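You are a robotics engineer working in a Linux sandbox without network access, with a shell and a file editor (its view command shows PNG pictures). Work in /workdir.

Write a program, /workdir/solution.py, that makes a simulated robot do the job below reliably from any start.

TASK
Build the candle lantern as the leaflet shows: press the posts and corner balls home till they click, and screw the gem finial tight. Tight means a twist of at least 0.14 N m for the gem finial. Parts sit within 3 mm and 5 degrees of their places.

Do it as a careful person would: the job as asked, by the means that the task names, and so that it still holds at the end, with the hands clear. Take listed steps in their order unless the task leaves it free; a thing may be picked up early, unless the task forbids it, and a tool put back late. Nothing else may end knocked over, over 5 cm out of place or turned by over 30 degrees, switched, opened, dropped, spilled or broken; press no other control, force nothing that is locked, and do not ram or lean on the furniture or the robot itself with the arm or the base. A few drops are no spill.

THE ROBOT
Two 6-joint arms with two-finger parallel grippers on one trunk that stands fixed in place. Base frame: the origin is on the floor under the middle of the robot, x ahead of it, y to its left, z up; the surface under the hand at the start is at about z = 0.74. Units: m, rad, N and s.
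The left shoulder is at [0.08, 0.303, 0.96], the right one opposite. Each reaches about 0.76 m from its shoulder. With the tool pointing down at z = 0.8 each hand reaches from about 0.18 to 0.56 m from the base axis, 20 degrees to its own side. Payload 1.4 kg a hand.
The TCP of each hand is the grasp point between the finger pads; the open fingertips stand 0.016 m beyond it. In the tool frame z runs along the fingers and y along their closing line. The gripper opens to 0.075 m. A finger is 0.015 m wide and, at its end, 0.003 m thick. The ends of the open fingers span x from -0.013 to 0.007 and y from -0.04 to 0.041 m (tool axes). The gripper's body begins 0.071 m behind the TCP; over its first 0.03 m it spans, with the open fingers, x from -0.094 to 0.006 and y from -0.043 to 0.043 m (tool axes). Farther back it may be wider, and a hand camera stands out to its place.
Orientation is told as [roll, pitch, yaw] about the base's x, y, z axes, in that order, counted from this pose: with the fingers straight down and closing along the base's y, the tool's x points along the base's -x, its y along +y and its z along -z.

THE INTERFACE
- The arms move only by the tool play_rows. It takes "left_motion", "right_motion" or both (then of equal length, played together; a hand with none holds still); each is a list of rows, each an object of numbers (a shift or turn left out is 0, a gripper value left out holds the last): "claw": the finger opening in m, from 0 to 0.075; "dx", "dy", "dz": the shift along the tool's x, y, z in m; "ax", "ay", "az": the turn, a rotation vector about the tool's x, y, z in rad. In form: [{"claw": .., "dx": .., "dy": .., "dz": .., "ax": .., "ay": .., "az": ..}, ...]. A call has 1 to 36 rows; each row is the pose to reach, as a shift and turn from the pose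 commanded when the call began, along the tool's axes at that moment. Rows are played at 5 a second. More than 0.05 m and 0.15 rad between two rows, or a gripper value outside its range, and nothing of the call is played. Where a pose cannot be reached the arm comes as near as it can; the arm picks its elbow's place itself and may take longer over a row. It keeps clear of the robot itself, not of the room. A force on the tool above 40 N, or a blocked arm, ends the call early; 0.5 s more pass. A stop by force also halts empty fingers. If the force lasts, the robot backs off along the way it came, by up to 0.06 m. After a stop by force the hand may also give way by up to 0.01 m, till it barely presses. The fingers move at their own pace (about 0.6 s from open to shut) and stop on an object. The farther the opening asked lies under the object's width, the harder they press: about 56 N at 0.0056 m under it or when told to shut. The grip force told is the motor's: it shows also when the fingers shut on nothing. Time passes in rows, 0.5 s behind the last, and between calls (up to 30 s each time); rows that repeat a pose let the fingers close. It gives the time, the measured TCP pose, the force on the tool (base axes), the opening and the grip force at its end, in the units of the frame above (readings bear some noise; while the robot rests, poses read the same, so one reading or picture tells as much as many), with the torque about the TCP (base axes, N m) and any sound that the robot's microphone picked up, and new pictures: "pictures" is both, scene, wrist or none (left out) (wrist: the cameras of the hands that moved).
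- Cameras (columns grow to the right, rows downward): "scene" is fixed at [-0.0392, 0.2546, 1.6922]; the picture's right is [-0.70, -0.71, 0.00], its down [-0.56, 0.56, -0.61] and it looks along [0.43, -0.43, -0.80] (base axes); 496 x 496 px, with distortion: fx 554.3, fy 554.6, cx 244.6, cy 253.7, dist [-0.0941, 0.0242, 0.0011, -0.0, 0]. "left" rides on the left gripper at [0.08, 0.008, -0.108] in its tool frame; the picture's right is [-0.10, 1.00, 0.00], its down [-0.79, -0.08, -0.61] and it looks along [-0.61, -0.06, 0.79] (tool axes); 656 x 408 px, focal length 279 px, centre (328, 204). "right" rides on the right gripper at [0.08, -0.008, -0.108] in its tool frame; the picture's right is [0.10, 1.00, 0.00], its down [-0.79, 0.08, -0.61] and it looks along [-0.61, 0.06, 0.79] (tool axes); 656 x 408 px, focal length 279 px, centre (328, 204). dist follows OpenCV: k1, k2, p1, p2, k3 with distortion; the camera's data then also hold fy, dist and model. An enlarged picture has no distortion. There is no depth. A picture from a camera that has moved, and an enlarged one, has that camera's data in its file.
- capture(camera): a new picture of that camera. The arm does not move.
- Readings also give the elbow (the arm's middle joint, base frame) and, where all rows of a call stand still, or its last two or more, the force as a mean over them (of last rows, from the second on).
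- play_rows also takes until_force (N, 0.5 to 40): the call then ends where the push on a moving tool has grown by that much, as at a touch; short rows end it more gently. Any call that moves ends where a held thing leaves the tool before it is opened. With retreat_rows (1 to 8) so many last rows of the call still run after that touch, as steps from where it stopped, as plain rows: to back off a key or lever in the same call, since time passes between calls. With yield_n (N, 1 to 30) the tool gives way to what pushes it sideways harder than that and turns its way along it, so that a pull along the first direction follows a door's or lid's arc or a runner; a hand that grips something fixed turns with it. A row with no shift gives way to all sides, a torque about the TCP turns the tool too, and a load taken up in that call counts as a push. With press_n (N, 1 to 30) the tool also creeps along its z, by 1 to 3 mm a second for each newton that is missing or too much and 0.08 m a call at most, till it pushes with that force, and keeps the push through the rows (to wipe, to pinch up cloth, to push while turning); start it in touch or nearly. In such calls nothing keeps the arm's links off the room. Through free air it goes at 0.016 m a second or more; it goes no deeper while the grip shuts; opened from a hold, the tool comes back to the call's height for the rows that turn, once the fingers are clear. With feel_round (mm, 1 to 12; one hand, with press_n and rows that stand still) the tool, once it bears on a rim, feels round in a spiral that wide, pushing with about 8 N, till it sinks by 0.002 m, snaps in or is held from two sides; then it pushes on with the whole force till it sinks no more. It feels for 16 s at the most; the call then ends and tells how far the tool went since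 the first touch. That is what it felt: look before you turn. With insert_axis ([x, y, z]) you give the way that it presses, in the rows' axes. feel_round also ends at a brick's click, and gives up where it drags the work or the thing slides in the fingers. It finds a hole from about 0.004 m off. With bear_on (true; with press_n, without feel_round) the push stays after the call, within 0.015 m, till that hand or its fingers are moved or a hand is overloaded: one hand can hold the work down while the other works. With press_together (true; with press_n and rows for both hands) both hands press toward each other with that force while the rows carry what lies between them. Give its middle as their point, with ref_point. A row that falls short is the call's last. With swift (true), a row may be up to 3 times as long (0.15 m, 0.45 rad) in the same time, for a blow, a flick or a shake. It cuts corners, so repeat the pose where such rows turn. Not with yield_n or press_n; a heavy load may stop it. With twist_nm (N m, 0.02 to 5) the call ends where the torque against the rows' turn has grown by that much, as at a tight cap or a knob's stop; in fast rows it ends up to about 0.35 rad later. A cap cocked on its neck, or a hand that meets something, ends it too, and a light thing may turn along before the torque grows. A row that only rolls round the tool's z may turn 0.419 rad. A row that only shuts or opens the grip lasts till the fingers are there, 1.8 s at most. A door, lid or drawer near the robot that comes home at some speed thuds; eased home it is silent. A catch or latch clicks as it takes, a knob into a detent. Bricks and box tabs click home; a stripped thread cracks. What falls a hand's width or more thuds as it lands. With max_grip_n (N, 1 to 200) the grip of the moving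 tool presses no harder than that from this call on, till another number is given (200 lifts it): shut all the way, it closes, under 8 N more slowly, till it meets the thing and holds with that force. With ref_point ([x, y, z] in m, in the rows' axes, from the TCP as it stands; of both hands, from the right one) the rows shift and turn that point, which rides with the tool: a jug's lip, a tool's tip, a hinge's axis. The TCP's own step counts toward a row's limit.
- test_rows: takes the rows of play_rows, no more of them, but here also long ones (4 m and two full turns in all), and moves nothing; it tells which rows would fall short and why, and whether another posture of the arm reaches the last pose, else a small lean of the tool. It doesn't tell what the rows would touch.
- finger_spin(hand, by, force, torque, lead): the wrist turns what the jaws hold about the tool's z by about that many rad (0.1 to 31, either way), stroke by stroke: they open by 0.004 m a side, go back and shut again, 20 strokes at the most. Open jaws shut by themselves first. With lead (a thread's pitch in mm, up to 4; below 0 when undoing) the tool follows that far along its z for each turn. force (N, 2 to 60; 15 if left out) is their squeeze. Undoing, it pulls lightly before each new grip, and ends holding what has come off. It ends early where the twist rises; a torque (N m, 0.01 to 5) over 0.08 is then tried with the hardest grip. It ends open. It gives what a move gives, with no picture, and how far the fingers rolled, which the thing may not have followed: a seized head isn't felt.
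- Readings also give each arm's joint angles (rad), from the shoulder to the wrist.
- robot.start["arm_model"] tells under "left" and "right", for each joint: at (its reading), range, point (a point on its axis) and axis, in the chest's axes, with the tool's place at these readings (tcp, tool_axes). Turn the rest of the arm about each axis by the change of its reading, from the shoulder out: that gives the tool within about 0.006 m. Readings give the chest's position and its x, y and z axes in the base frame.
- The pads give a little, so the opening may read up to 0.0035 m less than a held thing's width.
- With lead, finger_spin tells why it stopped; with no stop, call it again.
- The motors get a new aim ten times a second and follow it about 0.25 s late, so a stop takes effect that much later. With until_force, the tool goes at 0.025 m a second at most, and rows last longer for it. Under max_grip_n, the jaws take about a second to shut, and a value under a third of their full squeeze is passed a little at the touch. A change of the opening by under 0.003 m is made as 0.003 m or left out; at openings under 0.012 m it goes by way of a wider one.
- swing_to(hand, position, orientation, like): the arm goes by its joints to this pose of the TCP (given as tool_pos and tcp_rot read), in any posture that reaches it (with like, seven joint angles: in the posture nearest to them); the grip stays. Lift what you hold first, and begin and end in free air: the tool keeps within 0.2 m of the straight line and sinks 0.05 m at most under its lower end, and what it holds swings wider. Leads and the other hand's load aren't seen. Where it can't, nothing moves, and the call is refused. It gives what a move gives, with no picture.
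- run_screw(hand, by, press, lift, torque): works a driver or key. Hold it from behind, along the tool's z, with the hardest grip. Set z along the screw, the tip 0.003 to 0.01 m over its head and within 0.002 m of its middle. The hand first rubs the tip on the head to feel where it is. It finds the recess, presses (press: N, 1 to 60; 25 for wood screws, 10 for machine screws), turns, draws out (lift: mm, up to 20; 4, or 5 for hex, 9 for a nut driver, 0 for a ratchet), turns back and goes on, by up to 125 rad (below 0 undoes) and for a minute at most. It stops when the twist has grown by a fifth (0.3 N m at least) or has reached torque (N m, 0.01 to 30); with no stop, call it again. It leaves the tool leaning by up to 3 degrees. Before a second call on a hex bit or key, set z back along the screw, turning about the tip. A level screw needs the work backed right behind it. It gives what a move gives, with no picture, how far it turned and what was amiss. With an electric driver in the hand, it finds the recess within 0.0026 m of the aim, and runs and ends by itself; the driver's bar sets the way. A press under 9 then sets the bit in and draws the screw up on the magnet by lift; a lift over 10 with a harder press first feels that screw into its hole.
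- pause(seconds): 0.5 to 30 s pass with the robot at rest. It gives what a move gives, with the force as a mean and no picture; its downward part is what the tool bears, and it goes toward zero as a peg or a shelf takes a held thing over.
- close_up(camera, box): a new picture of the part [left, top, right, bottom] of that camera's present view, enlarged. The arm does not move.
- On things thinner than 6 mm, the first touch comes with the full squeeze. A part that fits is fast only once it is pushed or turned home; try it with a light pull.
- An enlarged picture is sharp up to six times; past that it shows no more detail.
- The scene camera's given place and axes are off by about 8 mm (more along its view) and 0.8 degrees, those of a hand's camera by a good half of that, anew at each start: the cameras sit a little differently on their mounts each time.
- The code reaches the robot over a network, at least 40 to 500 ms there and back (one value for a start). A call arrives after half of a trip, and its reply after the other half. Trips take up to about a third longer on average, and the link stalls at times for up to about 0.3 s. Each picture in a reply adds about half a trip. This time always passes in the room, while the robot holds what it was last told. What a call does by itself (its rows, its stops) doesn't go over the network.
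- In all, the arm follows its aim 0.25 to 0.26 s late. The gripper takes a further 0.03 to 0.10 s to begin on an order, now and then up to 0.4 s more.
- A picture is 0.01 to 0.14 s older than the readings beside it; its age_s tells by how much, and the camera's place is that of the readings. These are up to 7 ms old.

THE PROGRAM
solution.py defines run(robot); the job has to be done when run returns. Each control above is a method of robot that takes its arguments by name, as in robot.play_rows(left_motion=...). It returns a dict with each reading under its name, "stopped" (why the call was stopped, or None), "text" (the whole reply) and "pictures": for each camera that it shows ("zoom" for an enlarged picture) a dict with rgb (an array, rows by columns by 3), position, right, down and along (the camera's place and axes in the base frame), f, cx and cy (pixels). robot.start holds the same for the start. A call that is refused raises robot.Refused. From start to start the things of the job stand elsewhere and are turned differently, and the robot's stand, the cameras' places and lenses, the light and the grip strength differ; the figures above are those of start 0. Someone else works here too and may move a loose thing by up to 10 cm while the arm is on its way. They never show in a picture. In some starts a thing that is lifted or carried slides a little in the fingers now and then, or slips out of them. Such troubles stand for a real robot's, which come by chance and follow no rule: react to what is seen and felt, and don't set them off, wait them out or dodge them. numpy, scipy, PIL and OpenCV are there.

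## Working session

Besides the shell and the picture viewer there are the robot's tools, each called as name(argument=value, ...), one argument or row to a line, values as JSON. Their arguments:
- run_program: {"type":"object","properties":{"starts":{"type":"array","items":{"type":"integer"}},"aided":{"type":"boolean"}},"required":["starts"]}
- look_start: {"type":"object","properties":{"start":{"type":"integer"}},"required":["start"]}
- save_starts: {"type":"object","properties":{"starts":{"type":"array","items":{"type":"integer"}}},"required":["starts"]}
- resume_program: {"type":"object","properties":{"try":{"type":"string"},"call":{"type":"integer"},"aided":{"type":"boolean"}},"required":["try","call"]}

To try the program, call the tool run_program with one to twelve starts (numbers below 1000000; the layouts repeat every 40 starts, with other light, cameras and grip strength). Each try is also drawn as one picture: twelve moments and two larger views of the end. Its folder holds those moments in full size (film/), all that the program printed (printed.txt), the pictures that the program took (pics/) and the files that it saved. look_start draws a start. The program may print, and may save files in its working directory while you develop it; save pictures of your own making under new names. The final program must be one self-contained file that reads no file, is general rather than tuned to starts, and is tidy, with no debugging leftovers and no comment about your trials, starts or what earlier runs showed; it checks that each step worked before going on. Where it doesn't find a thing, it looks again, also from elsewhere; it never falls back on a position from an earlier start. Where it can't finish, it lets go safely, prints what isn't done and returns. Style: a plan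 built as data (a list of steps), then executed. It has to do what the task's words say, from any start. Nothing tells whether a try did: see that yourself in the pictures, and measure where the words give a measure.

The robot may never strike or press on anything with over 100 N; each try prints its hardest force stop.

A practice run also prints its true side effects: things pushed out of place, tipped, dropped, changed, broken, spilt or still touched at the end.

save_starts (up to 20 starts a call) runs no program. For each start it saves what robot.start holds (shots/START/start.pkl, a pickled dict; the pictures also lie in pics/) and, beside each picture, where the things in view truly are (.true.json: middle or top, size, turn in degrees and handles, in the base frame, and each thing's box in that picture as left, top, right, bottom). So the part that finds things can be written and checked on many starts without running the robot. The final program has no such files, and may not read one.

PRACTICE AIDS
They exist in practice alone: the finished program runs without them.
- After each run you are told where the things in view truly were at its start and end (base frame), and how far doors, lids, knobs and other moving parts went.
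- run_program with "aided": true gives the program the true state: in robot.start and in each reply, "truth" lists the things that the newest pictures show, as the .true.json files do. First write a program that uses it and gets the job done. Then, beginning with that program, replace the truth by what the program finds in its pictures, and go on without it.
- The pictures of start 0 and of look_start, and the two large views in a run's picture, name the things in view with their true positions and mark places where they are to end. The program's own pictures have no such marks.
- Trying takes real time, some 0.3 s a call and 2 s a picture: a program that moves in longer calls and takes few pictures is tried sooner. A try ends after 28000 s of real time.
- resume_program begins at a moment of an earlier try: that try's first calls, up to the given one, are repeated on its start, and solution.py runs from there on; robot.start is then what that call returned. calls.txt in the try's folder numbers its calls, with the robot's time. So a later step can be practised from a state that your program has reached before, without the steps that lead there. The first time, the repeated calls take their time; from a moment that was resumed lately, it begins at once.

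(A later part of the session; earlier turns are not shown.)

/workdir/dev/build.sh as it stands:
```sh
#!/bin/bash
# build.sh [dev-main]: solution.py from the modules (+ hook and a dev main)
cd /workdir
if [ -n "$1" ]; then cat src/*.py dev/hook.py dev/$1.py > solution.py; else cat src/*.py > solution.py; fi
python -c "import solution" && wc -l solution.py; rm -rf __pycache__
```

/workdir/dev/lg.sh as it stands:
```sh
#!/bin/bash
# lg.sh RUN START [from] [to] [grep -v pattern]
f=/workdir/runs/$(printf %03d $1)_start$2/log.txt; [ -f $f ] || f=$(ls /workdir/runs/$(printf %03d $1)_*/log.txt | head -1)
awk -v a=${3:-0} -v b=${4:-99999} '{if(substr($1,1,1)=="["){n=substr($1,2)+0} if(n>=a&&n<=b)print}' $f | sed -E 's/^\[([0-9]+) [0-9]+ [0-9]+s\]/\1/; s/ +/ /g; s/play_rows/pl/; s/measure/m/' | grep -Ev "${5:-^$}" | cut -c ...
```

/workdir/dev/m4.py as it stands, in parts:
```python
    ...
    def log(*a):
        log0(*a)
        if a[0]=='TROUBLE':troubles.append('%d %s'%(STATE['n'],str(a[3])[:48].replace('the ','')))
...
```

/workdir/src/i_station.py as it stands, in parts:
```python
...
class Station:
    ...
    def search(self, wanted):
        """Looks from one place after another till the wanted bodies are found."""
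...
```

View /workdir/tmp/a.png

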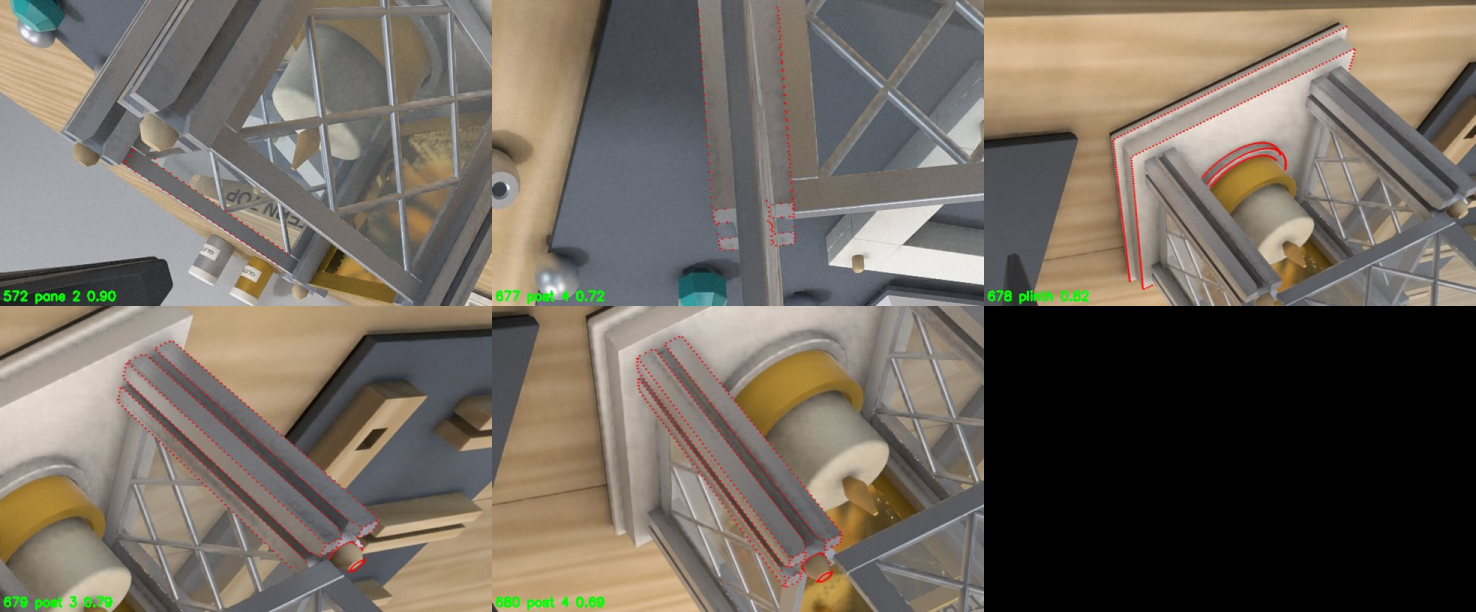

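```bash
cd /workdir && cat > tmp/t9.py <<'E'
import glob,re,collections
C=collections.Counter();n=0
for d in sorted(glob.glob('runs/02[5-9]_start*')+glob.glob('runs/03[0-8]_start*')+glob.glob('runs/04*_start*')):
    try: L=open(d+'/log.txt').read().split('\n')
    except: continue
    if len(L)<600: continue
    n+=1
    w={'l':None,'r':None};last=None
    for l in L:
        m=re.search(r'^\[(\d+).*play_rows (\w) (\d+) \[([^\]]*)\].* w(-?[\d.]+) ?(.*)',l)
        if m:
            h=m[2];v=[abs(float(x)) for x in m[4].split()];o=float(m[5])
            if w[h] is not None and sum(v)>0 and o<0.9 and w[h]>1.5: print(d[5:],m[1],h,'w',w[h],'->',o,'rows',m[3],m[6][:60],'|',last)
            elif 'thud' in m[6]: print(d[5:],m[1],h,'THUD',w[h],o,last)
            w[h]=o
        m=re.search(r'FETCH (\w+ ?\d?) ',l)
        if m:last=m[1]
print(n)
E
python tmp/t9.py
```

```text
026_start12 3144 r w 26.2 -> 0.0 rows 13 {'stopped': 'stopped in row 10 (right hand): the held thing  | frame
027_start3 241 r w 6.4 -> 0.0 rows 3 {'heard': 'snap'} | post 3
029_start11 56 r w 63.4 -> 0.0 rows 5 {'stopped': 'stopped in row 5 (right hand): the held thing l | plinth
029_start11 76 r w 9.2 -> 0.0 rows 8  | cup
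032_start22 396 r w 6.6 -> 0.0 rows 3 {'heard': 'snap'} | post 4
037_start62 254 r w 6.5 -> 0.0 rows 2 {'heard': 'snap'} | post 2
038_start67 369 r w 6.5 -> 0.0 rows 3 {'heard': 'snap'} | post 4
99
```

```bash
cd /workdir && dev/build.sh m2 && rm -rf tmp/src_043 && cp -r src tmp/src_043
```

```text
2670 solution.py
```

run_program(
  starts=[92,93,94,95,96,97,98,99,100,101],
)

```text
start 92: the program ran to its end; ended at 753 s after 650 calls; force stops 0; side effects: none; picture: runs/043_start92/film.png
truly, at the start (base frame, m): lantern plinth middle [0.508, -0.144, 0.753], turned 27.0 degrees; mirror pane middle [0.385, 0.129, 0.797], turned -91.0 degrees; lattice pane middle [0.453, 0.128, 0.797], turned -91.0 degrees; lattice pane middle [0.521, 0.127, 0.797], turned -91.0 degrees; lattice pane middle [0.589, 0.126, 0.797], turned -91.0 degrees; candle cup middle [0.422, -0.301, 0.76], turned 172.0 degrees; battery candle middle [0.373, -0.413, 0.781], turned 53.0 degrees; top frame middle [0.553, -0.375, 0.759], turned -90.0 degrees; lantern roof middle [0.58, -0.624, 0.766], turned -114.0 degrees; grooved post middle [0.385, 0.009, 0.808], turned -91.0 degrees; grooved post middle [0.453, 0.008, 0.808], turned -91.0 degrees; grooved post middle [0.521, 0.007, 0.808], turned -91.0 degrees; grooved post middle [0.589, 0.006, 0.808], turned -91.0 degrees; gem finial middle [0.327, -0.551, 0.753], turned 79.0 degrees; corner ball middle [0.435, -0.534, 0.758], turned 43.0 degrees; corner ball middle [0.453, -0.48, 0.758], turned -90.0 degrees
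truly, at the end (base frame, m): lantern plinth middle [0.38, -0.185, 0.753], turned 3.0 degrees; mirror pane middle [0.43, -0.182, 0.809], turned -87.0 degrees; lattice pane middle [0.378, -0.135, 0.809], turned -176.0 degrees; lattice pane middle [0.384, -0.235, 0.809], turned -177.0 degrees; lattice pane middle [0.359, 0.387, 0.741], turned -105.0 degrees; candle cup middle [0.379, -0.185, 0.772], turned -170.0 degrees; battery candle middle [0.379, -0.184, 0.797], turned -54.0 degrees; top frame middle [0.553, -0.375, 0.759], turned -90.0 degrees; lantern roof middle [0.58, -0.624, 0.766], turned -114.0 degrees; grooved post middle [0.427, -0.133, 0.808], turned -177.0 degrees; grooved post middle [0.433, -0.233, 0.808], turned -87.0 degrees; grooved post middle [0.327, -0.138, 0.808], turned 4.0 degrees; grooved post middle [0.333, -0.238, 0.808], turned 3.0 degrees; gem finial middle [0.327, -0.551, 0.753], turned 79.0 degrees; corner ball middle [0.435, -0.534, 0.758], turned 43.0 degrees; corner ball middle [0.453, -0.48, 0.758], turned -90.0 degrees
STOP front lattice pane the pane 3 is where no hand can take it
calls 650 done 11 636 pane 3 is not where it should be; 641 pane 3 is where no hand can take it; 645 pane 3 is where no hand can take it; 649 pane 3 is where no hand can take it

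start 93: the program ran to its end; ended at 1792 s after 1391 calls; force stops 0; side effects: none; picture: runs/043_start93/film.png
truly, at the start (base frame, m): lantern plinth middle [0.543, -0.099, 0.753], turned 6.0 degrees; mirror pane middle [0.378, 0.17, 0.797], turned -88.0 degrees; lattice pane middle [0.446, 0.172, 0.797], turned -88.0 degrees; lattice pane middle [0.514, 0.174, 0.797], turned -88.0 degrees; lattice pane middle [0.582, 0.176, 0.797], turned -88.0 degrees; candle cup middle [0.403, -0.295, 0.76], turned -90.0 degrees; battery candle middle [0.403, -0.375, 0.781], turned -90.0 degrees; top frame middle [0.553, -0.325, 0.759], turned -90.0 degrees; lantern roof middle [0.598, -0.517, 0.774], turned 133.0 degrees; grooved post middle [0.383, 0.05, 0.808], turned -88.0 degrees; grooved post middle [0.451, 0.052, 0.808], turned -88.0 degrees; grooved post middle [0.519, 0.054, 0.808], turned -88.0 degrees; grooved post middle [0.587, 0.056, 0.808], turned -88.0 degrees; gem finial middle [0.378, -0.455, 0.76], turned 127.0 degrees; corner ball middle [0.312, -0.362, 0.75], turned 138.0 degrees; corner ball middle [0.46, -0.386, 0.758], turned -139.0 degrees
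truly, at the end (base frame, m): lantern plinth middle [0.381, -0.152, 0.753], turned 6.0 degrees; lattice pane middle [0.374, -0.103, 0.809], turned 6.0 degrees; lattice pane middle [0.386, -0.202, 0.809], turned -173.0 degrees; lattice pane middle [0.331, -0.158, 0.809], turned -84.0 degrees; top frame middle [0.38, -0.152, 0.871], turned 96.0 degrees; lantern roof middle [0.381, -0.152, 0.895], turned -174.0 degrees; grooved post middle [0.425, -0.097, 0.808], turned -174.0 degrees; grooved post middle [0.325, -0.108, 0.808], turned -174.0 degrees; grooved post middle [0.336, -0.207, 0.808], turned -174.0 degrees; gem finial middle [0.381, -0.152, 0.924], turned -57.0 degrees; corner ball middle [0.428, -0.094, 0.885], turned 121.0 degrees; corner ball middle [0.333, -0.21, 0.885], turned 47.0 degrees; corner ball middle [0.438, -0.199, 0.885], turned 65.0 degrees; corner ball middle [0.322, -0.104, 0.885], turned 46.0 degrees; roof board middle [0.508, -0.38, 0.758], turned -90.0 degrees
calls 1391 done 20 104 plinth is not where it should be; 752 pane 3 lies otherwise than it seemed; 1123 right arm was stopped (stopped in row 7 (rig; 1123 roof is not where it should be

start 94: the program ran to its end; ended at 2013 s after 1380 calls; force stops 0; side effects: none; picture: runs/043_start94/film.png
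truly, at the start (base frame, m): lantern plinth middle [0.465, 0.16, 0.753], turned 48.0 degrees; mirror pane middle [0.388, 0.438, 0.797], turned -91.0 degrees; lattice pane middle [0.456, 0.437, 0.797], turned -91.0 degrees; lattice pane middle [0.524, 0.436, 0.797], turned -91.0 degrees; lattice pane middle [0.592, 0.435, 0.797], turned -91.0 degrees; candle cup middle [0.392, -0.004, 0.76], turned 88.0 degrees; battery candle middle [0.311, -0.075, 0.759], turned 94.0 degrees; top frame middle [0.558, -0.058, 0.759], turned 51.0 degrees; lantern roof middle [0.6, -0.215, 0.774], turned -109.0 degrees; grooved post middle [0.388, 0.318, 0.808], turned -91.0 degrees; grooved post middle [0.456, 0.317, 0.808], turned -91.0 degrees; grooved post middle [0.524, 0.316, 0.808], turned -91.0 degrees; grooved post middle [0.592, 0.315, 0.808], turned -91.0 degrees; gem finial middle [0.367, -0.246, 0.76], turned 64.0 degrees; corner ball middle [0.518, -0.211, 0.758], turned 130.0 degrees; corner ball middle [0.432, -0.067, 0.758], turned -73.0 degrees
truly, at the end (base frame, m): lantern plinth middle [0.387, 0.169, 0.753], turned 60.0 degrees; mirror pane middle [0.43, 0.143, 0.809], turned -120.0 degrees; lattice pane middle [0.411, 0.212, 0.809], turned 150.0 degrees; lattice pane middle [0.361, 0.126, 0.809], turned 150.0 degrees; lattice pane middle [0.344, 0.195, 0.809], turned -120.0 degrees; candle cup middle [0.386, 0.169, 0.772], turned -92.0 degrees; battery candle middle [0.386, 0.17, 0.797], turned 81.0 degrees; top frame middle [0.386, 0.169, 0.871], turned 60.0 degrees; lantern roof middle [0.386, 0.169, 0.895], turned -30.0 degrees; grooved post middle [0.455, 0.187, 0.808], turned -120.0 degrees; grooved post middle [0.369, 0.237, 0.808], turned 59.0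 degrees; grooved post middle [0.318, 0.151, 0.808], turned -120.0 degrees; gem finial middle [0.386, 0.169, 0.924], turned 176.0 degrees; corner ball middle [0.405, 0.097, 0.885], turned -133.0 degrees; corner ball middle [0.459, 0.188, 0.885], turned -179.0 degrees; corner ball middle [0.368, 0.242, 0.885], turned -8.0 degrees
calls 1380 done 20 95 cannot find ball 4; 976 ball 2 lies otherwise than it seemed

start 95: the program ran to its end; ended at 1777 s after 1240 calls; force stops 0; side effects: none; picture: runs/043_start95/film.png
truly, at the start (base frame, m): lantern plinth middle [0.347, -0.144, 0.753], turned -104.0 degrees; mirror pane middle [0.23, 0.137, 0.797], turned -92.0 degrees; lattice pane middle [0.298, 0.134, 0.797], turned -92.0 degrees; lattice pane middle [0.366, 0.131, 0.797], turned -92.0 degrees; lattice pane middle [0.434, 0.129, 0.797], turned -92.0 degrees; candle cup middle [0.279, -0.349, 0.76], turned 131.0 degrees; battery candle middle [0.191, -0.422, 0.778], turned 112.0 degrees; top frame middle [0.401, -0.37, 0.759], turned -88.0 degrees; lantern roof middle [0.436, -0.505, 0.774], turned -88.0 degrees; grooved post middle [0.227, 0.017, 0.808], turned -92.0 degrees; grooved post middle [0.295, 0.014, 0.808], turned -92.0 degrees; grooved post middle [0.363, 0.011, 0.808], turned -92.0 degrees; grooved post middle [0.431, 0.009, 0.808], turned -92.0 degrees; gem finial middle [0.216, -0.526, 0.76], turned -170.0 degrees; corner ball middle [0.295, -0.438, 0.758], turned 19.0 degrees; corner ball middle [0.363, -0.466, 0.758], turned 100.0 degrees
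truly, at the end (base frame, m): lantern plinth middle [0.348, -0.143, 0.753], turned -104.0 degrees; mirror pane middle [0.397, -0.154, 0.809], turned -104.0 degrees; lattice pane middle [0.359, -0.094, 0.809], turned 165.0 degrees; lattice pane middle [0.336, -0.192, 0.809], turned 166.0 degrees; lattice pane middle [0.299, -0.13, 0.809], turned -104.0 degrees; candle cup middle [0.347, -0.143, 0.772], turned 102.0 degrees; battery candle middle [0.346, -0.143, 0.797], turned 94.0 degrees; top frame middle [0.348, -0.143, 0.871], turned 75.0 degrees; lantern roof middle [0.348, -0.144, 0.895], turned 76.0 degrees; grooved post middle [0.384, -0.203, 0.808], turned -104.0 degrees; grooved post middle [0.408, -0.106, 0.808], turned 166.0 degrees; grooved post middle [0.311, -0.082, 0.808], turned 166.0 degrees; grooved post middle [0.287, -0.179, 0.808], turned -14.0 degrees; gem finial middle [0.348, -0.144, 0.924], turned -168.0 degrees; corner ball middle [0.413, -0.105, 0.885], turned -57.0 degrees; corner ball middle [0.386, -0.208, 0.885], turned -172.0 degrees
calls 1240 done 20 585 no camera shows seat for pane 2; 675 right arm finds no way to its place

start 96: the program ran to its end; ended at 1377 s after 1257 calls; force stops 0; side effects: none; picture: runs/043_start96/film.png
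truly, at the start (base frame, m): lantern plinth middle [0.431, -0.168, 0.753], turned 87.0 degrees; mirror pane middle [0.329, 0.112, 0.797], turned -86.0 degrees; lattice pane middle [0.397, 0.116, 0.797], turned -86.0 degrees; lattice pane middle [0.465, 0.121, 0.797], turned -86.0 degrees; lattice pane middle [0.532, 0.126, 0.797], turned -86.0 degrees; candle cup middle [0.332, -0.332, 0.76], turned 57.0 degrees; battery candle middle [0.362, -0.441, 0.781], turned -86.0 degrees; top frame middle [0.496, -0.365, 0.759], turned -139.0 degrees; lantern roof middle [0.548, -0.515, 0.774], turned -86.0 degrees; grooved post middle [0.339, -0.008, 0.808], turned -86.0 degrees; grooved post middle [0.406, -0.003, 0.808], turned -86.0 degrees; grooved post middle [0.474, 0.001, 0.808], turned -86.0 degrees; grooved post middle [0.542, 0.006, 0.808], turned -86.0 degrees; gem finial middle [0.365, -0.551, 0.76], turned -86.0 degrees; corner ball middle [0.303, -0.535, 0.75], turned -150.0 degrees; corner ball middle [0.416, -0.492, 0.758], turned -86.0 degrees
truly, at the end (base frame, m): lantern plinth middle [0.381, -0.175, 0.753], turned 84.0 degrees; mirror pane middle [0.43, -0.179, 0.809], turned -96.0 degrees; lattice pane middle [0.386, -0.125, 0.809], turned 174.0 degrees; lattice pane middle [0.376, -0.225, 0.809], turned 174.0 degrees; lattice pane middle [0.331, -0.169, 0.809], turned -96.0 degrees; candle cup middle [0.381, -0.176, 0.772], turned 7.0 degrees; battery candle middle [0.381, -0.176, 0.797], turned 107.0 degrees; top frame middle [0.381, -0.175, 0.871], turned -97.0 degrees; lantern roof middle [0.382, -0.176, 0.895], turned 84.0 degrees; grooved post middle [0.436, -0.13, 0.808], turned -96.0 degrees; grooved post middle [0.425, -0.23, 0.808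], turned 174.0 degrees; grooved post middle [0.337, -0.119, 0.808], turned -7.0 degrees; grooved post middle [0.326, -0.219, 0.808], turned -96.0 degrees; gem finial middle [0.382, -0.176, 0.924], turned 151.0 degrees; corner ball middle [0.44, -0.129, 0.885], turned -56.0 degrees; corner ball middle [0.335, -0.116, 0.885], turned -5.0 degrees
calls 1257 done 20 967 roof is not where it should be

start 97: the program ran to its end; ended at 1738 s after 1517 calls; force stops 0; side effects: none; picture: runs/043_start97/film.png
truly, at the start (base frame, m): lantern plinth middle [0.494, -0.193, 0.753], turned -92.0 degrees; mirror pane middle [0.337, 0.068, 0.797], turned -85.0 degrees; lattice pane middle [0.405, 0.073, 0.797], turned -85.0 degrees; lattice pane middle [0.472, 0.079, 0.797], turned -85.0 degrees; lattice pane middle [0.54, 0.084, 0.797], turned -85.0 degrees; candle cup middle [0.33, -0.374, 0.76], turned -30.0 degrees; battery candle middle [0.325, -0.449, 0.781], turned 156.0 degrees; top frame middle [0.488, -0.388, 0.759], turned 171.0 degrees; lantern roof middle [0.577, -0.65, 0.771], turned 136.0 degrees; grooved post middle [0.348, -0.052, 0.808], turned -85.0 degrees; grooved post middle [0.416, -0.046, 0.808], turned -85.0 degrees; grooved post middle [0.484, -0.041, 0.808], turned -85.0 degrees; grooved post middle [0.551, -0.035, 0.808], turned -85.0 degrees; gem finial middle [0.36, -0.586, 0.76], turned -90.0 degrees; corner ball middle [0.498, -0.652, 0.749], turned 143.0 degrees; corner ball middle [0.304, -0.612, 0.75], turned -114.0 degrees
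truly, at the end (base frame, m): lantern plinth middle [0.395, -0.196, 0.753], turned -99.0 degrees; mirror pane middle [0.445, -0.205, 0.809], turned -99.0 degrees; lattice pane middle [0.403, -0.147, 0.809], turned 171.0 degrees; lattice pane middle [0.388, -0.247, 0.809], turned 171.0 degrees; lattice pane middle [0.346, -0.189, 0.809], turned -99.0 degrees; candle cup middle [0.395, -0.197, 0.772], turned -7.0 degrees; battery candle middle [0.394, -0.197, 0.797], turned 36.0 degrees; top frame middle [0.395, -0.196, 0.871], turned 170.0 degrees; lantern roof middle [0.396, -0.197, 0.895], turned 170.0 degrees; grooved post middle [0.453, -0.155, 0.808], turned 171.0 degrees; grooved post middle [0.437, -0.254, 0.808], turned 171.0 degrees; grooved post middle [0.354, -0.139, 0.808], turned -100.0 degrees; grooved post middle [0.338, -0.238, 0.808], turned -99.0 degrees; gem finial middle [0.396, -0.197, 0.924], turned 13.0 degrees; corner ball middle [0.334, -0.239, 0.885], turned 62.0 degrees; corner ball middle [0.457, -0.154, 0.885], turned 132.0 degrees
calls 1517 done 20 783 ball 2 is not where it should be; 970 fingers did not get hold of ball 4

start 98: the program ran to its end; ended at 1580 s after 1307 calls; force stops 0; side effects: none; picture: runs/043_start98/film.png
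truly, at the start (base frame, m): lantern plinth middle [0.516, -0.041, 0.753], turned -111.0 degrees; mirror pane middle [0.348, 0.239, 0.797], turned -92.0 degrees; lattice pane middle [0.416, 0.236, 0.797], turned -92.0 degrees; lattice pane middle [0.484, 0.234, 0.797], turned -92.0 degrees; lattice pane middle [0.552, 0.232, 0.797], turned -92.0 degrees; candle cup middle [0.368, -0.217, 0.76], turned 178.0 degrees; battery candle middle [0.355, -0.328, 0.781], turned -90.0 degrees; top frame middle [0.493, -0.233, 0.759], turned 98.0 degrees; lantern roof middle [0.535, -0.414, 0.774], turned -90.0 degrees; grooved post middle [0.345, 0.119, 0.808], turned -92.0 degrees; grooved post middle [0.413, 0.116, 0.808], turned -92.0 degrees; grooved post middle [0.481, 0.114, 0.808], turned -92.0 degrees; grooved post middle [0.549, 0.112, 0.808], turned -92.0 degrees; gem finial middle [0.35, -0.438, 0.76], turned -90.0 degrees; corner ball middle [0.294, -0.214, 0.75], turned 157.0 degrees; corner ball middle [0.336, -0.276, 0.758], turned -66.0 degrees
truly, at the end (base frame, m): lantern plinth middle [0.35, -0.074, 0.753], turned -123.0 degrees; lattice pane middle [0.323, -0.117, 0.809], turned -33.0 degrees; lattice pane middle [0.308, -0.047, 0.809], turned -123.0 degrees; top frame middle [0.349, -0.074, 0.871], turned -123.0 degrees; lantern roof middle [0.349, -0.074, 0.895], turned -33.0 degrees; grooved post middle [0.419, -0.059, 0.808], turned -124.0 degrees; grooved post middle [0.335, -0.005, 0.808], turned -123.0 degrees; grooved post middle [0.28, -0.089, 0.808], turned 148.0 degrees; gem finial middle [0.349, -0.074, 0.924], turned 41.0 degrees; corner ball middle [0.423, -0.059, 0.885], turned -60.0 degrees; corner ball middle [0.276, -0.089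, 0.885], turned -9.0 degrees; corner ball middle [0.365, -0.147, 0.885], turned -126.0 degrees; corner ball middle [0.334, 0.0, 0.885], turned -2.0 degrees; roof board middle [0.46, -0.333, 0.758], turned -90.0 degrees
calls 1307 done 20 89 plinth is not where it should be

start 99: the program ran to its end; ended at 1646 s after 1240 calls; force stops 0; side effects: none; picture: runs/043_start99/film.png
truly, at the start (base frame, m): lantern plinth middle [0.404, -0.178, 0.753], turned -88.0 degrees; mirror pane middle [0.279, 0.081, 0.797], turned -90.0 degrees; lattice pane middle [0.347, 0.081, 0.797], turned -90.0 degrees; lattice pane middle [0.415, 0.081, 0.797], turned -90.0 degrees; lattice pane middle [0.483, 0.081, 0.797], turned -90.0 degrees; candle cup middle [0.281, -0.355, 0.758], turned -120.0 degrees; battery candle middle [0.343, -0.664, 0.759], turned -178.0 degrees; top frame middle [0.431, -0.368, 0.759], turned 21.0 degrees; lantern roof middle [0.486, -0.558, 0.774], turned -85.0 degrees; grooved post middle [0.28, -0.039, 0.808], turned -90.0 degrees; grooved post middle [0.348, -0.039, 0.808], turned -90.0 degrees; grooved post middle [0.416, -0.039, 0.808], turned -90.0 degrees; grooved post middle [0.484, -0.039, 0.808], turned -90.0 degrees; gem finial middle [0.306, -0.438, 0.76], turned -16.0 degrees; corner ball middle [0.327, -0.495, 0.758], turned -127.0 degrees; corner ball middle [0.256, -0.506, 0.758], turned -179.0 degrees
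truly, at the end (base frame, m): lantern plinth middle [0.403, -0.177, 0.753], turned -88.0 degrees; mirror pane middle [0.453, -0.176, 0.809], turned -88.0 degrees; lattice pane middle [0.401, -0.127, 0.809], turned -178.0 degrees; lattice pane middle [0.405, -0.227, 0.809], turned -178.0 degrees; lattice pane middle [0.353, -0.179, 0.809], turned -88.0 degrees; candle cup middle [0.403, -0.177, 0.772], turned 119.0 degrees; top frame middle [0.403, -0.177, 0.871], turned 92.0 degrees; lantern roof middle [0.403, -0.178, 0.895], turned -88.0 degrees; grooved post middle [0.452, -0.125, 0.808], turned -178.0 degrees; grooved post middle [0.455, -0.225, 0.808], turned 92.0 degrees; grooved post middle [0.352, -0.129, 0.808], turned -88.0 degrees; grooved post middle [0.355, -0.229, 0.808], turned -88.0 degrees; gem finial middle [0.403, -0.178, 0.924], turned -61.0 degrees; corner ball middle [0.349, -0.126, 0.885], turned 68.0 degrees; corner ball middle [0.352, -0.232, 0.885], turned -60.0 degrees; corner ball middle [0.455, -0.123, 0.885], turned 37.0 degrees
calls 1240 done 20

start 100: the program ran to its end; ended at 1479 s after 1310 calls; force stops 0; side effects: none; picture: runs/043_start100/film.png
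truly, at the start (base frame, m): lantern plinth middle [0.488, -0.197, 0.753], turned -157.0 degrees; mirror pane middle [0.316, 0.081, 0.797], turned -93.0 degrees; lattice pane middle [0.384, 0.077, 0.797], turned -93.0 degrees; lattice pane middle [0.452, 0.073, 0.797], turned -93.0 degrees; lattice pane middle [0.52, 0.069, 0.797], turned -93.0 degrees; candle cup middle [0.32, -0.358, 0.76], turned -163.0 degrees; battery candle middle [0.304, -0.478, 0.781], turned -89.0 degrees; top frame middle [0.452, -0.382, 0.759], turned 167.0 degrees; lantern roof middle [0.486, -0.56, 0.774], turned -89.0 degrees; grooved post middle [0.311, -0.039, 0.808], turned -93.0 degrees; grooved post middle [0.378, -0.043, 0.808], turned -93.0 degrees; grooved post middle [0.446, -0.047, 0.808], turned -93.0 degrees; grooved post middle [0.514, -0.051, 0.808], turned -93.0 degrees; gem finial middle [0.405, -0.504, 0.76], turned 126.0 degrees; corner ball middle [0.293, -0.433, 0.758], turned 94.0 degrees; corner ball middle [0.347, -0.603, 0.758], turned 96.0 degrees
truly, at the end (base frame, m): lantern plinth middle [0.374, -0.212, 0.753], turned -159.0 degrees; mirror pane middle [0.421, -0.194, 0.809], turned 111.0 degrees; lattice pane middle [0.356, -0.165, 0.809], turned -159.0 degrees; lattice pane middle [0.393, -0.259, 0.809], turned -159.0 degrees; lattice pane middle [0.327, -0.23, 0.809], turned -69.0 degrees; candle cup middle [0.373, -0.211, 0.772], turned -84.0 degrees; battery candle middle [0.372, -0.211, 0.797], turned -74.0 degrees; top frame middle [0.374, -0.212, 0.871], turned 110.0 degrees; lantern roof middle [0.374, -0.212, 0.895], turned -69.0 degrees; grooved post middle [0.402, -0.147, 0.808], turned 111.0 degrees; grooved post middle [0.438, -0.24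, 0.808], turned 111.0 degrees; grooved post middle [0.309, -0.183, 0.808], turned -158.0 degrees; grooved post middle [0.345, -0.276, 0.808], turned 112.0 degrees; gem finial middle [0.374, -0.212, 0.924], turned -135.0 degrees; corner ball middle [0.442, -0.243, 0.885], turned 67.0 degrees; corner ball middle [0.405, -0.144, 0.885], turned 160.0 degrees
calls 1310 done 20 317 fingers do not get round post 4

start 101: the program ran to its end; ended at 1961 s after 1495 calls; force stops 0; side effects: none; picture: runs/043_start101/film.png
truly, at the start (base frame, m): lantern plinth middle [0.474, -0.182, 0.753], turned -8.0 degrees; mirror pane middle [0.27, 0.136, 0.797], turned -90.0 degrees; lattice pane middle [0.338, 0.136, 0.797], turned -90.0 degrees; lattice pane middle [0.406, 0.136, 0.797], turned -90.0 degrees; lattice pane middle [0.474, 0.136, 0.797], turned -90.0 degrees; candle cup middle [0.273, -0.327, 0.76], turned -33.0 degrees; battery candle middle [0.329, -0.426, 0.781], turned 145.0 degrees; top frame middle [0.453, -0.375, 0.759], turned -90.0 degrees; lantern roof middle [0.503, -0.59, 0.771], turned 136.0 degrees; grooved post middle [0.272, 0.016, 0.808], turned -90.0 degrees; grooved post middle [0.34, 0.016, 0.808], turned -90.0 degrees; grooved post middle [0.408, 0.016, 0.808], turned -90.0 degrees; grooved post middle [0.476, 0.016, 0.808], turned -90.0 degrees; gem finial middle [0.239, -0.591, 0.753], turned -25.0 degrees; corner ball middle [0.22, -0.399, 0.75], turned 112.0 degrees; corner ball middle [0.354, -0.515, 0.758], turned -21.0 degrees
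truly, at the end (base frame, m): lantern plinth middle [0.376, -0.195, 0.753], turned -11.0 degrees; lattice pane middle [0.367, -0.244, 0.809], turned 169.0 degrees; battery candle middle [0.376, -0.195, 0.797], turned 39.0 degrees; top frame middle [0.376, -0.195, 0.871], turned -12.0 degrees; lantern roof middle [0.376, -0.195, 0.895], turned 168.0 degrees; grooved post middle [0.434, -0.155, 0.808], turned -101.0 degrees; grooved post middle [0.415, -0.253, 0.808], turned 169.0 degrees; grooved post middle [0.336, -0.136, 0.808], turned 169.0 degrees; grooved post middle [0.317, -0.235, 0.808], turned -100.0 degrees; gem finial middle [0.376, -0.195, 0.924], turned 100.0 degrees; corner ball middle [0.417, -0.258, 0.885], turned -175.0 degrees; corner ball middle [0.438, -0.154, 0.885], turned -137.0 degrees; corner ball middle [0.313, -0.236, 0.885], turned 106.0 degrees; corner ball middle [0.335, -0.132, 0.885], turned -180.0 degrees; roof board middle [0.408, -0.43, 0.758], turned -90.0 degrees
calls 1495 done 20 484 post 4 does not go in
```

```bash
cd /workdir; W=150 dev/lg.sh 43 92 612 642 'FRONT|None| m . (right|left|plinth|tray)|examine' | head -40; echo; W=200 dev/lg.sh 43 93 1112 1124 'FRONT|None| m . (right|left|plinth|tray)|examine' | head -20
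```

```text
612 pl l 1 [-1.43 -0.01 1.09 -0.5 -0.03 0.17] F[ 4. -0. -0.] T[ 0. 0.01 -0.03] w16.7 
613 m l pane 3 True sup 0.68 seen 0.66 surp 2 moved [-1.9 -1.9 -1.3 -0. 0.1 -0.2] z1.9
615 pl l 7 [-4.64 0.16 54.93 0.07 0.33 -0.15] F[-6. 2. -1.] T[-0.01 -0.02 -0.01] w16.7 
616 pl l 1 [ 1.93 -0.65 2.75 0.2 0.16 0.05] F[-4. 2. -0.] T[-0.02 0.02 -0.01] w16.7 
617 pl l 2 [0. 0. 0. 0. 0. 0.] {'max_grip_n': 10} F[0. 0. 1.] T[ 0.06 0.09 -0.18] w6.8 
618 pl l 6 [-19.66 4.04 -28.82 0.37 0.26 -0.13] F[ 1. 1. -1.] T[ 0.03 0.12 -0.02] w2.6 
619 pl l 2 [0. 0. 0. 0. 0. 0.] F[-0. 1. -1.] T[ 0. 0. -0.01] w2.0 
620 m l pane 3 True sup 0.68 seen 0.56 surp 0 moved [ 0.1 -1. -0.1 -0.7 0.1 -0.1] z1.5
621 m l pane 3 True sup 0.68 seen 0.57 surp 0 moved [ 0. -0.1 0. -0.1 -0. 0. ] z1.5
621 PLACE costs [1000000.88 1000000.88]
621 REGRASP direct 1000000.9 down 1000000.0 over 1000006.1 [-0.57 0. -0.82]
623 pl l 10 [ 147.81 -166.99 -138.68 16.81 33.62 16.05] F[ 2. -1. -0.] T[-0.09 -0.04 -0.02] w2.0 
624 m l pane 3 True sup 0.85 seen 0.56 surp 0 moved [-0.1 -0.5 -0.5 -0.4 0. -0. ] z1.5
625 pl l 3 [ 2.11 -7.03 17.56 1.95 0.52 0.03] F[ 2. -1. 0.] T[-0.04 0.04 0.03] w2.0 
626 pl l 5 [-0.47 1.25 24.11 0.38 -0.12 -0.11] F[-0. -1. 5.] T[-0.04 0.06 0.02] w2.0 
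627 pl l 2 [-0.1 0.18 3.39 0. -0. 0. ] F[-2. -1. 7.] T[-0.05 0.09 0. ] w2.0 
628 pl l 13 [ 0.76 -0.55 -8.5 0.19 0.12 0.05] F[ 0. -1. 2.] T[-0.01 0.02 0. ] w2.0 
628 DOWN [-0.24 0.85 -1.08 0.22 0.15 0.02]
629 pl l 2 [0. 0. 0. 0. 0. 0.] F[-1. 0. 0.] T[-0.02 -0.02 -0.01] w9.9 
630 pl l 9 [ 1.77 -4.03 -70.73 0.02 0.3 0.03] F[-0. -0. -1.] T[-0.04 -0.05 -0.03] w9.9 
631 m l pane 3 True sup 0.64 seen 0.72 surp 13 moved [ 49.2 -12.8 -1. -2.3 -8.9 14. ] z2.0
632 FETCH pane 3 left cost 3.0 tilt 17 [-8.2 0. 78.53] slant 0
633 pl l 6 [ 16.1 39.91 -1.39 -11.88 -13.84 -13.35] F[-1. -1. 2.] T[ 0.01 0.08 -0.05] w16.1 
634 m l pane 3 False sup 0.17 seen 0.71 surp -1 moved [-0. -0. 0. 0. 0. 0.] z2.2
636 pl l 1 [ 0.54 -2.99 5.61 0.78 -0.56 -0.55] F[ 1. -0. 0.] T[ 0.02 0.04 -0.02] w16.1 
636 TROUBLE front lattice pane : the pane 3 is not where it should be
638 pl l 15 [-128.17 -48.05 -69.45 -5.37 17.13 -85.9 ] F[-2. 1. -2.] T[ 0. -0.03 -0.03] w16.1 
639 m l rack True sup 0.76 seen 0.81 surp 5 moved [-2.5 -2.4 0.5 -0. 0.1 3.8] z1.0
640 m l pane 3 False sup 0.20 seen 0.94 surp -1 moved [ 0. 0. -0. 0. -0. 0.] z4.5 MEM 435
641 TROUBLE front lattice pane : the pane 3 is where no hand can take it

1113 pl r 3 [ 2.3 -4.81 19.99 0.66 0.33 0.34] F[-2. 2. 1.] T[ 0.04 0.05 -0.02] w43.5 
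1114 pl r 1 [-0.94 1.21 0.67 -0.12 -0.11 -0.23] F[-6. 2. -0.] T[ 0.02 0. -0.04] w43.5 
1115 m r roof True sup 0.84 seen 0.92 surp 0 moved [ 0.1 0. 0.1 0. -0. 0. ] z2.7
1117 pl r 3 [ 0.62 -0.2 22.91 -0.11 0.15 -0.41] F[-11. 5. 1.] T[-0.02 -0.07 0.04] w43.5 
1118 pl r 2 [0. 0. 0. 0. 0. 0.] F[ 4. -2. 1.] T[-0.02 0.09 -0.03] w29.2 
1119 pl r 6 [-19.12 4.14 -30.83 0.05 0.03 0.11] F[-5. 2. -2.] T[-0.06 -0.05 -0.02] w29.2 
1120 m r roof True sup 0.84 seen 0.81 surp 0 moved [ 0.1 -0.1 0.2 0.2 0. 0.2] z2.4
1121 m r roof True sup 0.84 seen 0.81 surp 0 moved [ 0. -0. -0. 0. -0. 0.] z2.4
1121 PLACE costs [ 1.18 1.27 1000000.95]
1123 pl r 17 [ 313.73 103.7 -291.98 -24.83 -3.7 -48.84] F[-1. 0. -1.] T[ 0.03 -0.01 0. ] w0.0 {'stopped': 'stopped in row 7 (right hand): the held thing left the tool; the commanded pose is now the md
1123 TEXT stopped in row 7 (right hand): the held thing left the tool; the commanded pose is now the md one
1123 TROUBLE roof : the right arm was stopped (stopped in row 7 (right hand): the held thing left the tool; the commanded pose is now the md one)
1123 TROUBLE roof : the roof is not where it should be
```

```bash
cd /workdir && W=150 dev/lg.sh 43 92 590 613 'FRONT|None| m . (right|left|tray)|examine' | head -30; grep -E "WORK PLACE|FETCH (pane|mirror)" runs/043_start92/log.txt | cut -c1-140; sed -n 1,96p src/j_grasps.py
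```

```text
590 pl r 5 [16.15 -0.13 14.83 -0.01 -0.01 0.03] F[-3. -1. 5.] T[-0.02 0.48 -0.03] w2.0 
590 DOWN [ 1.29 0.92 -0.04 0.04 -0.35 0.11]
592 m r plinth True sup 0.74 seen 0.18 surp 1 moved [ 0.8 -0.1 0.2 0. -0.1 -0.1] z1.8
594 m r post 4 True sup 0.79 seen 0.51 surp 0 moved [-0.1 -0. 0.1 0. -0. -0.1] z1.5
598 IN [ 0.67 0.56 -0.57 -0.09 -0.35 0.2 ]
599 pl r 2 [0. 0. 0. 0. 0. 0.] F[ 0. 1. -0.] T[-0.04 0.01 0.01] w9.9 
600 pl r 9 [-30.34 1.44 -66.74 -0.11 -0.32 -0.06] F[-2. -2. -3.] T[ 0.08 -0.09 -0.01] w9.9 
602 m r pane 2 True sup 0.75 seen 0.23 surp 1 moved [-0.1 -0.7 -0.1 -1.3 -0.1 -0. ] z2.5
604 CHECKPOINT front lattice pane
605 pl r 13 [ 15.34 -290.43 -171.08 24.12 44.43 50.9 ] F[-0. 2. -2.] T[-0.06 -0.02 -0.08] w9.9 
606 FETCH pane 3 left cost 8.3 tilt 37 [-8.86 0. 79.68] slant -10
607 pl l 11 [ -77.05 188.02 -113.62 5.81 30.84 42.31] F[-8. 0. -1.] T[ 0.01 -0.01 0.06] w16.7 
608 m l rack True sup 0.81 seen 0.53 surp 6 moved [-2.6 2. 0.1 0.3 -0.1 0.1] z1.4
609 m l pane 3 True sup 0.68 seen 0.68 surp 3 moved [ 0.4 -0.6 -0.1 -0.1 -3.6 0. ] z2.0
611 pl l 2 [ 2.12 -6.06 8.47 -3.75 -0.05 1.96] F[11. -2. 1.] T[-0.02 0.01 0.01] w16.7 
612 pl l 1 [-1.43 -0.01 1.09 -0.5 -0.03 0.17] F[ 4. -0. -0.] T[ 0. 0.01 -0.03] w16.7 
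613 m l pane 3 True sup 0.68 seen 0.66 surp 2 moved [-1.9 -1.9 -1.3 -0. 0.1 -0.2] z1.9
[61 107 22s] WORK PLACE [-0.13 -0.04 -0.42] cost 22.1, staying 104.6
[317 424 61s] FETCH mirror right cost 2.5 tilt 24 [-18.27   0.    80.67] slant 0
[423 525 81s] FETCH pane 1 right cost 4.5 tilt 36 [ 8.86  0.   79.68] slant 5
[511 612 96s] FETCH pane 2 right cost 8.1 tilt 48 [-5.8   0.   88.53] slant 5
[606 693 105s] FETCH pane 3 left cost 8.3 tilt 37 [-8.86  0.   79.68] slant -10
[632 728 109s] FETCH pane 3 left cost 3.0 tilt 17 [-8.2   0.   78.53] slant 0


# ---------------------------------------------------------------------------
# Choosing grasps
# ---------------------------------------------------------------------------

GAPE = 13 * MM          # the fingers open this much wider than a part to take it
SLACK = 7 * MM          # and this much to let it go
HOVER = 18 * MM         # a part is brought this high over the mouth of its seat
HAND_OVER = 6.0         # what passing a part to the other hand costs
REGRASP = 4.0           # what standing it on the table to take it anew costs
FIRST_TURN = 40 * DEG
TIPS = 6 * MM           # the opening at which the fingertips press on a part
FINGERTIP = np.array([-0.5, 0, 15.7]) * MM


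def standoff(kind, grasp):
    """How far back from a grasp the fingers are well clear of the part."""
    return float(np.clip(FINGER[0, 0] * MM - moved(inv(grasp), kind.corners)[:, 2].min() + 18 * MM, 35 * MM, 70 * MM))


def cheapest(costs, count, limit):
    """The indices, axis by axis, of at most so many of the least costs under the limit."""
    return np.unravel_index(np.argsort(costs, axis=None)[:min(count, (costs < limit).sum())], costs.shape)


def steepness(tools):
    return (np.arccos(np.clip(-tools[..., 2, 2], -1, 1)) / 0.65) ** 2


def spheres_at(opening):
    return hand_spheres(round(min(opening, WIDEST) / MM))


def jaws(kind, gape):
    """Spheres for the hand, both while it holds a part and when it is opened by the gape."""
    shut = spheres_at(kind.width - MM)
    return np.vstack([spheres_at(kind.width + gape), shut[shut[:, 2] > 0]])


@functools.lru_cache(maxsize=None)
def awkwardness(kind, slant=0):
    """The cost of each grasp by itself: only the fingers' pads may touch the part."""
    opening = round((kind.width + SLACK) / MM) + 3 * bool(slant)
    spheres = hand_spheres(opening)
    free = [min((kind.shape.distance(moved(grasp, spheres[:, :3])) - spheres[:, 3]).min(),
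                hand_hull(opening).distance(moved(inv(grasp), skin(kind))).min())
            for grasp in kind.slanted(kind.grasps, slant)]
    return np.where(np.array(free) > 0.3 * MM, kind.awkward + bool(slant) + (slant / 8) ** 2, NEVER)


def crowding(kind, grasp, others):
    """The cost of a second hand at each of the other grasps while one holds the part; either may open and back off."""
    hull, facing = hand_hull(round(kind.width / MM - 1)), inv(grasp) @ others
    free = np.where(facing[:, 2, 2] < 0.4, 1.0, 0.0)
    for gape, back in ((-MM, 0), (GAPE, 0), (GAPE / 2, 0), (GAPE, 10 * MM)):
        spheres = (spheres_at(kind.width + gape) - (0, 0, back, 0)).astype(np.float32)
        for ways in (facing, np.linalg.inv(facing)):
            clear = free > MM
            points = spheres[:, :3] @ ways[clear, :3, :3].transpose(0, 2, 1) + ways[clear, None, :3, 3]
            apart = hull.distance(points.reshape(-1, 3)).reshape(-1, len(spheres)) - spheres[:, 3]
            free[clear] = np.minimum(free[clear], apart.min(1))
    return np.where(free > MM, 14 * MM / (np.abs(free) + 0.5 * MM), NEVER)


@functools.lru_cache(maxsize=None)
def pair_costs(kind):
    """For each two grasps, the cost of passing the part from the first to the second."""
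    usable = np.flatnonzero(awkwardness(kind) < NEVER)
    turns = kind.turns[::max(1, len(kind.turns) // 4)]
    costs = np.full((len(kind.grasps),) * 2, NEVER)
    for first in usable:
        seconds = usable[usable >= first]
        costs[first, seconds] = costs[seconds, first] = crowding(
            kind, kind.grasps[first], (turns[:, None] @ kind.grasps[seconds]).reshape(-1, 4, 4)).reshape(len(turns), -1).min(0)
    return costs + awkwardness(kind) + HAND_OVER


def pick_costs(room, arm, kind, place, gape=GAPE, slant=0):
    """By turn and grasp, in a room without the part."""
    tools = place @ kind.turns[:, None] @ kind.slanted(kind.grasps, slant)
    blind = room.blind((backed(0.03)(tools) @ arm.camera.T)[..., :3, 3], tools[..., :3, 3])
    costs = room.costs(arm.chain, tools, jaws(kind, gape), [backed(0.05), lifted(0.035)])
    return costs + steepness(tools) + awkwardness(kind, slant) + 4 * blind


def place_costs(room, arm, kind, seats, grasps):
    """By seat and grasp; the finial must also be turned a little at once, to take the thread."""
    tools = raised(seats, kind.drop)[:, None] @ grasps
    lifts = [lifted(kind.entry + HOVER), backed(0.035)]
    if kind is FINIAL:
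        lifts.append(lambda T: swivelled(-FIRST_TURN, seats[0, :3, 3]) @ T)
    blind = room.blind((lifts[0](tools) @ arm.camera.T)[..., :3, 3], raised(seats, kind.entry)[:, None, :3, 3])
    return room.costs(arm.chain, tools, jaws(kind, SLACK), lifts) + steepness(tools) + 2 * blind
```

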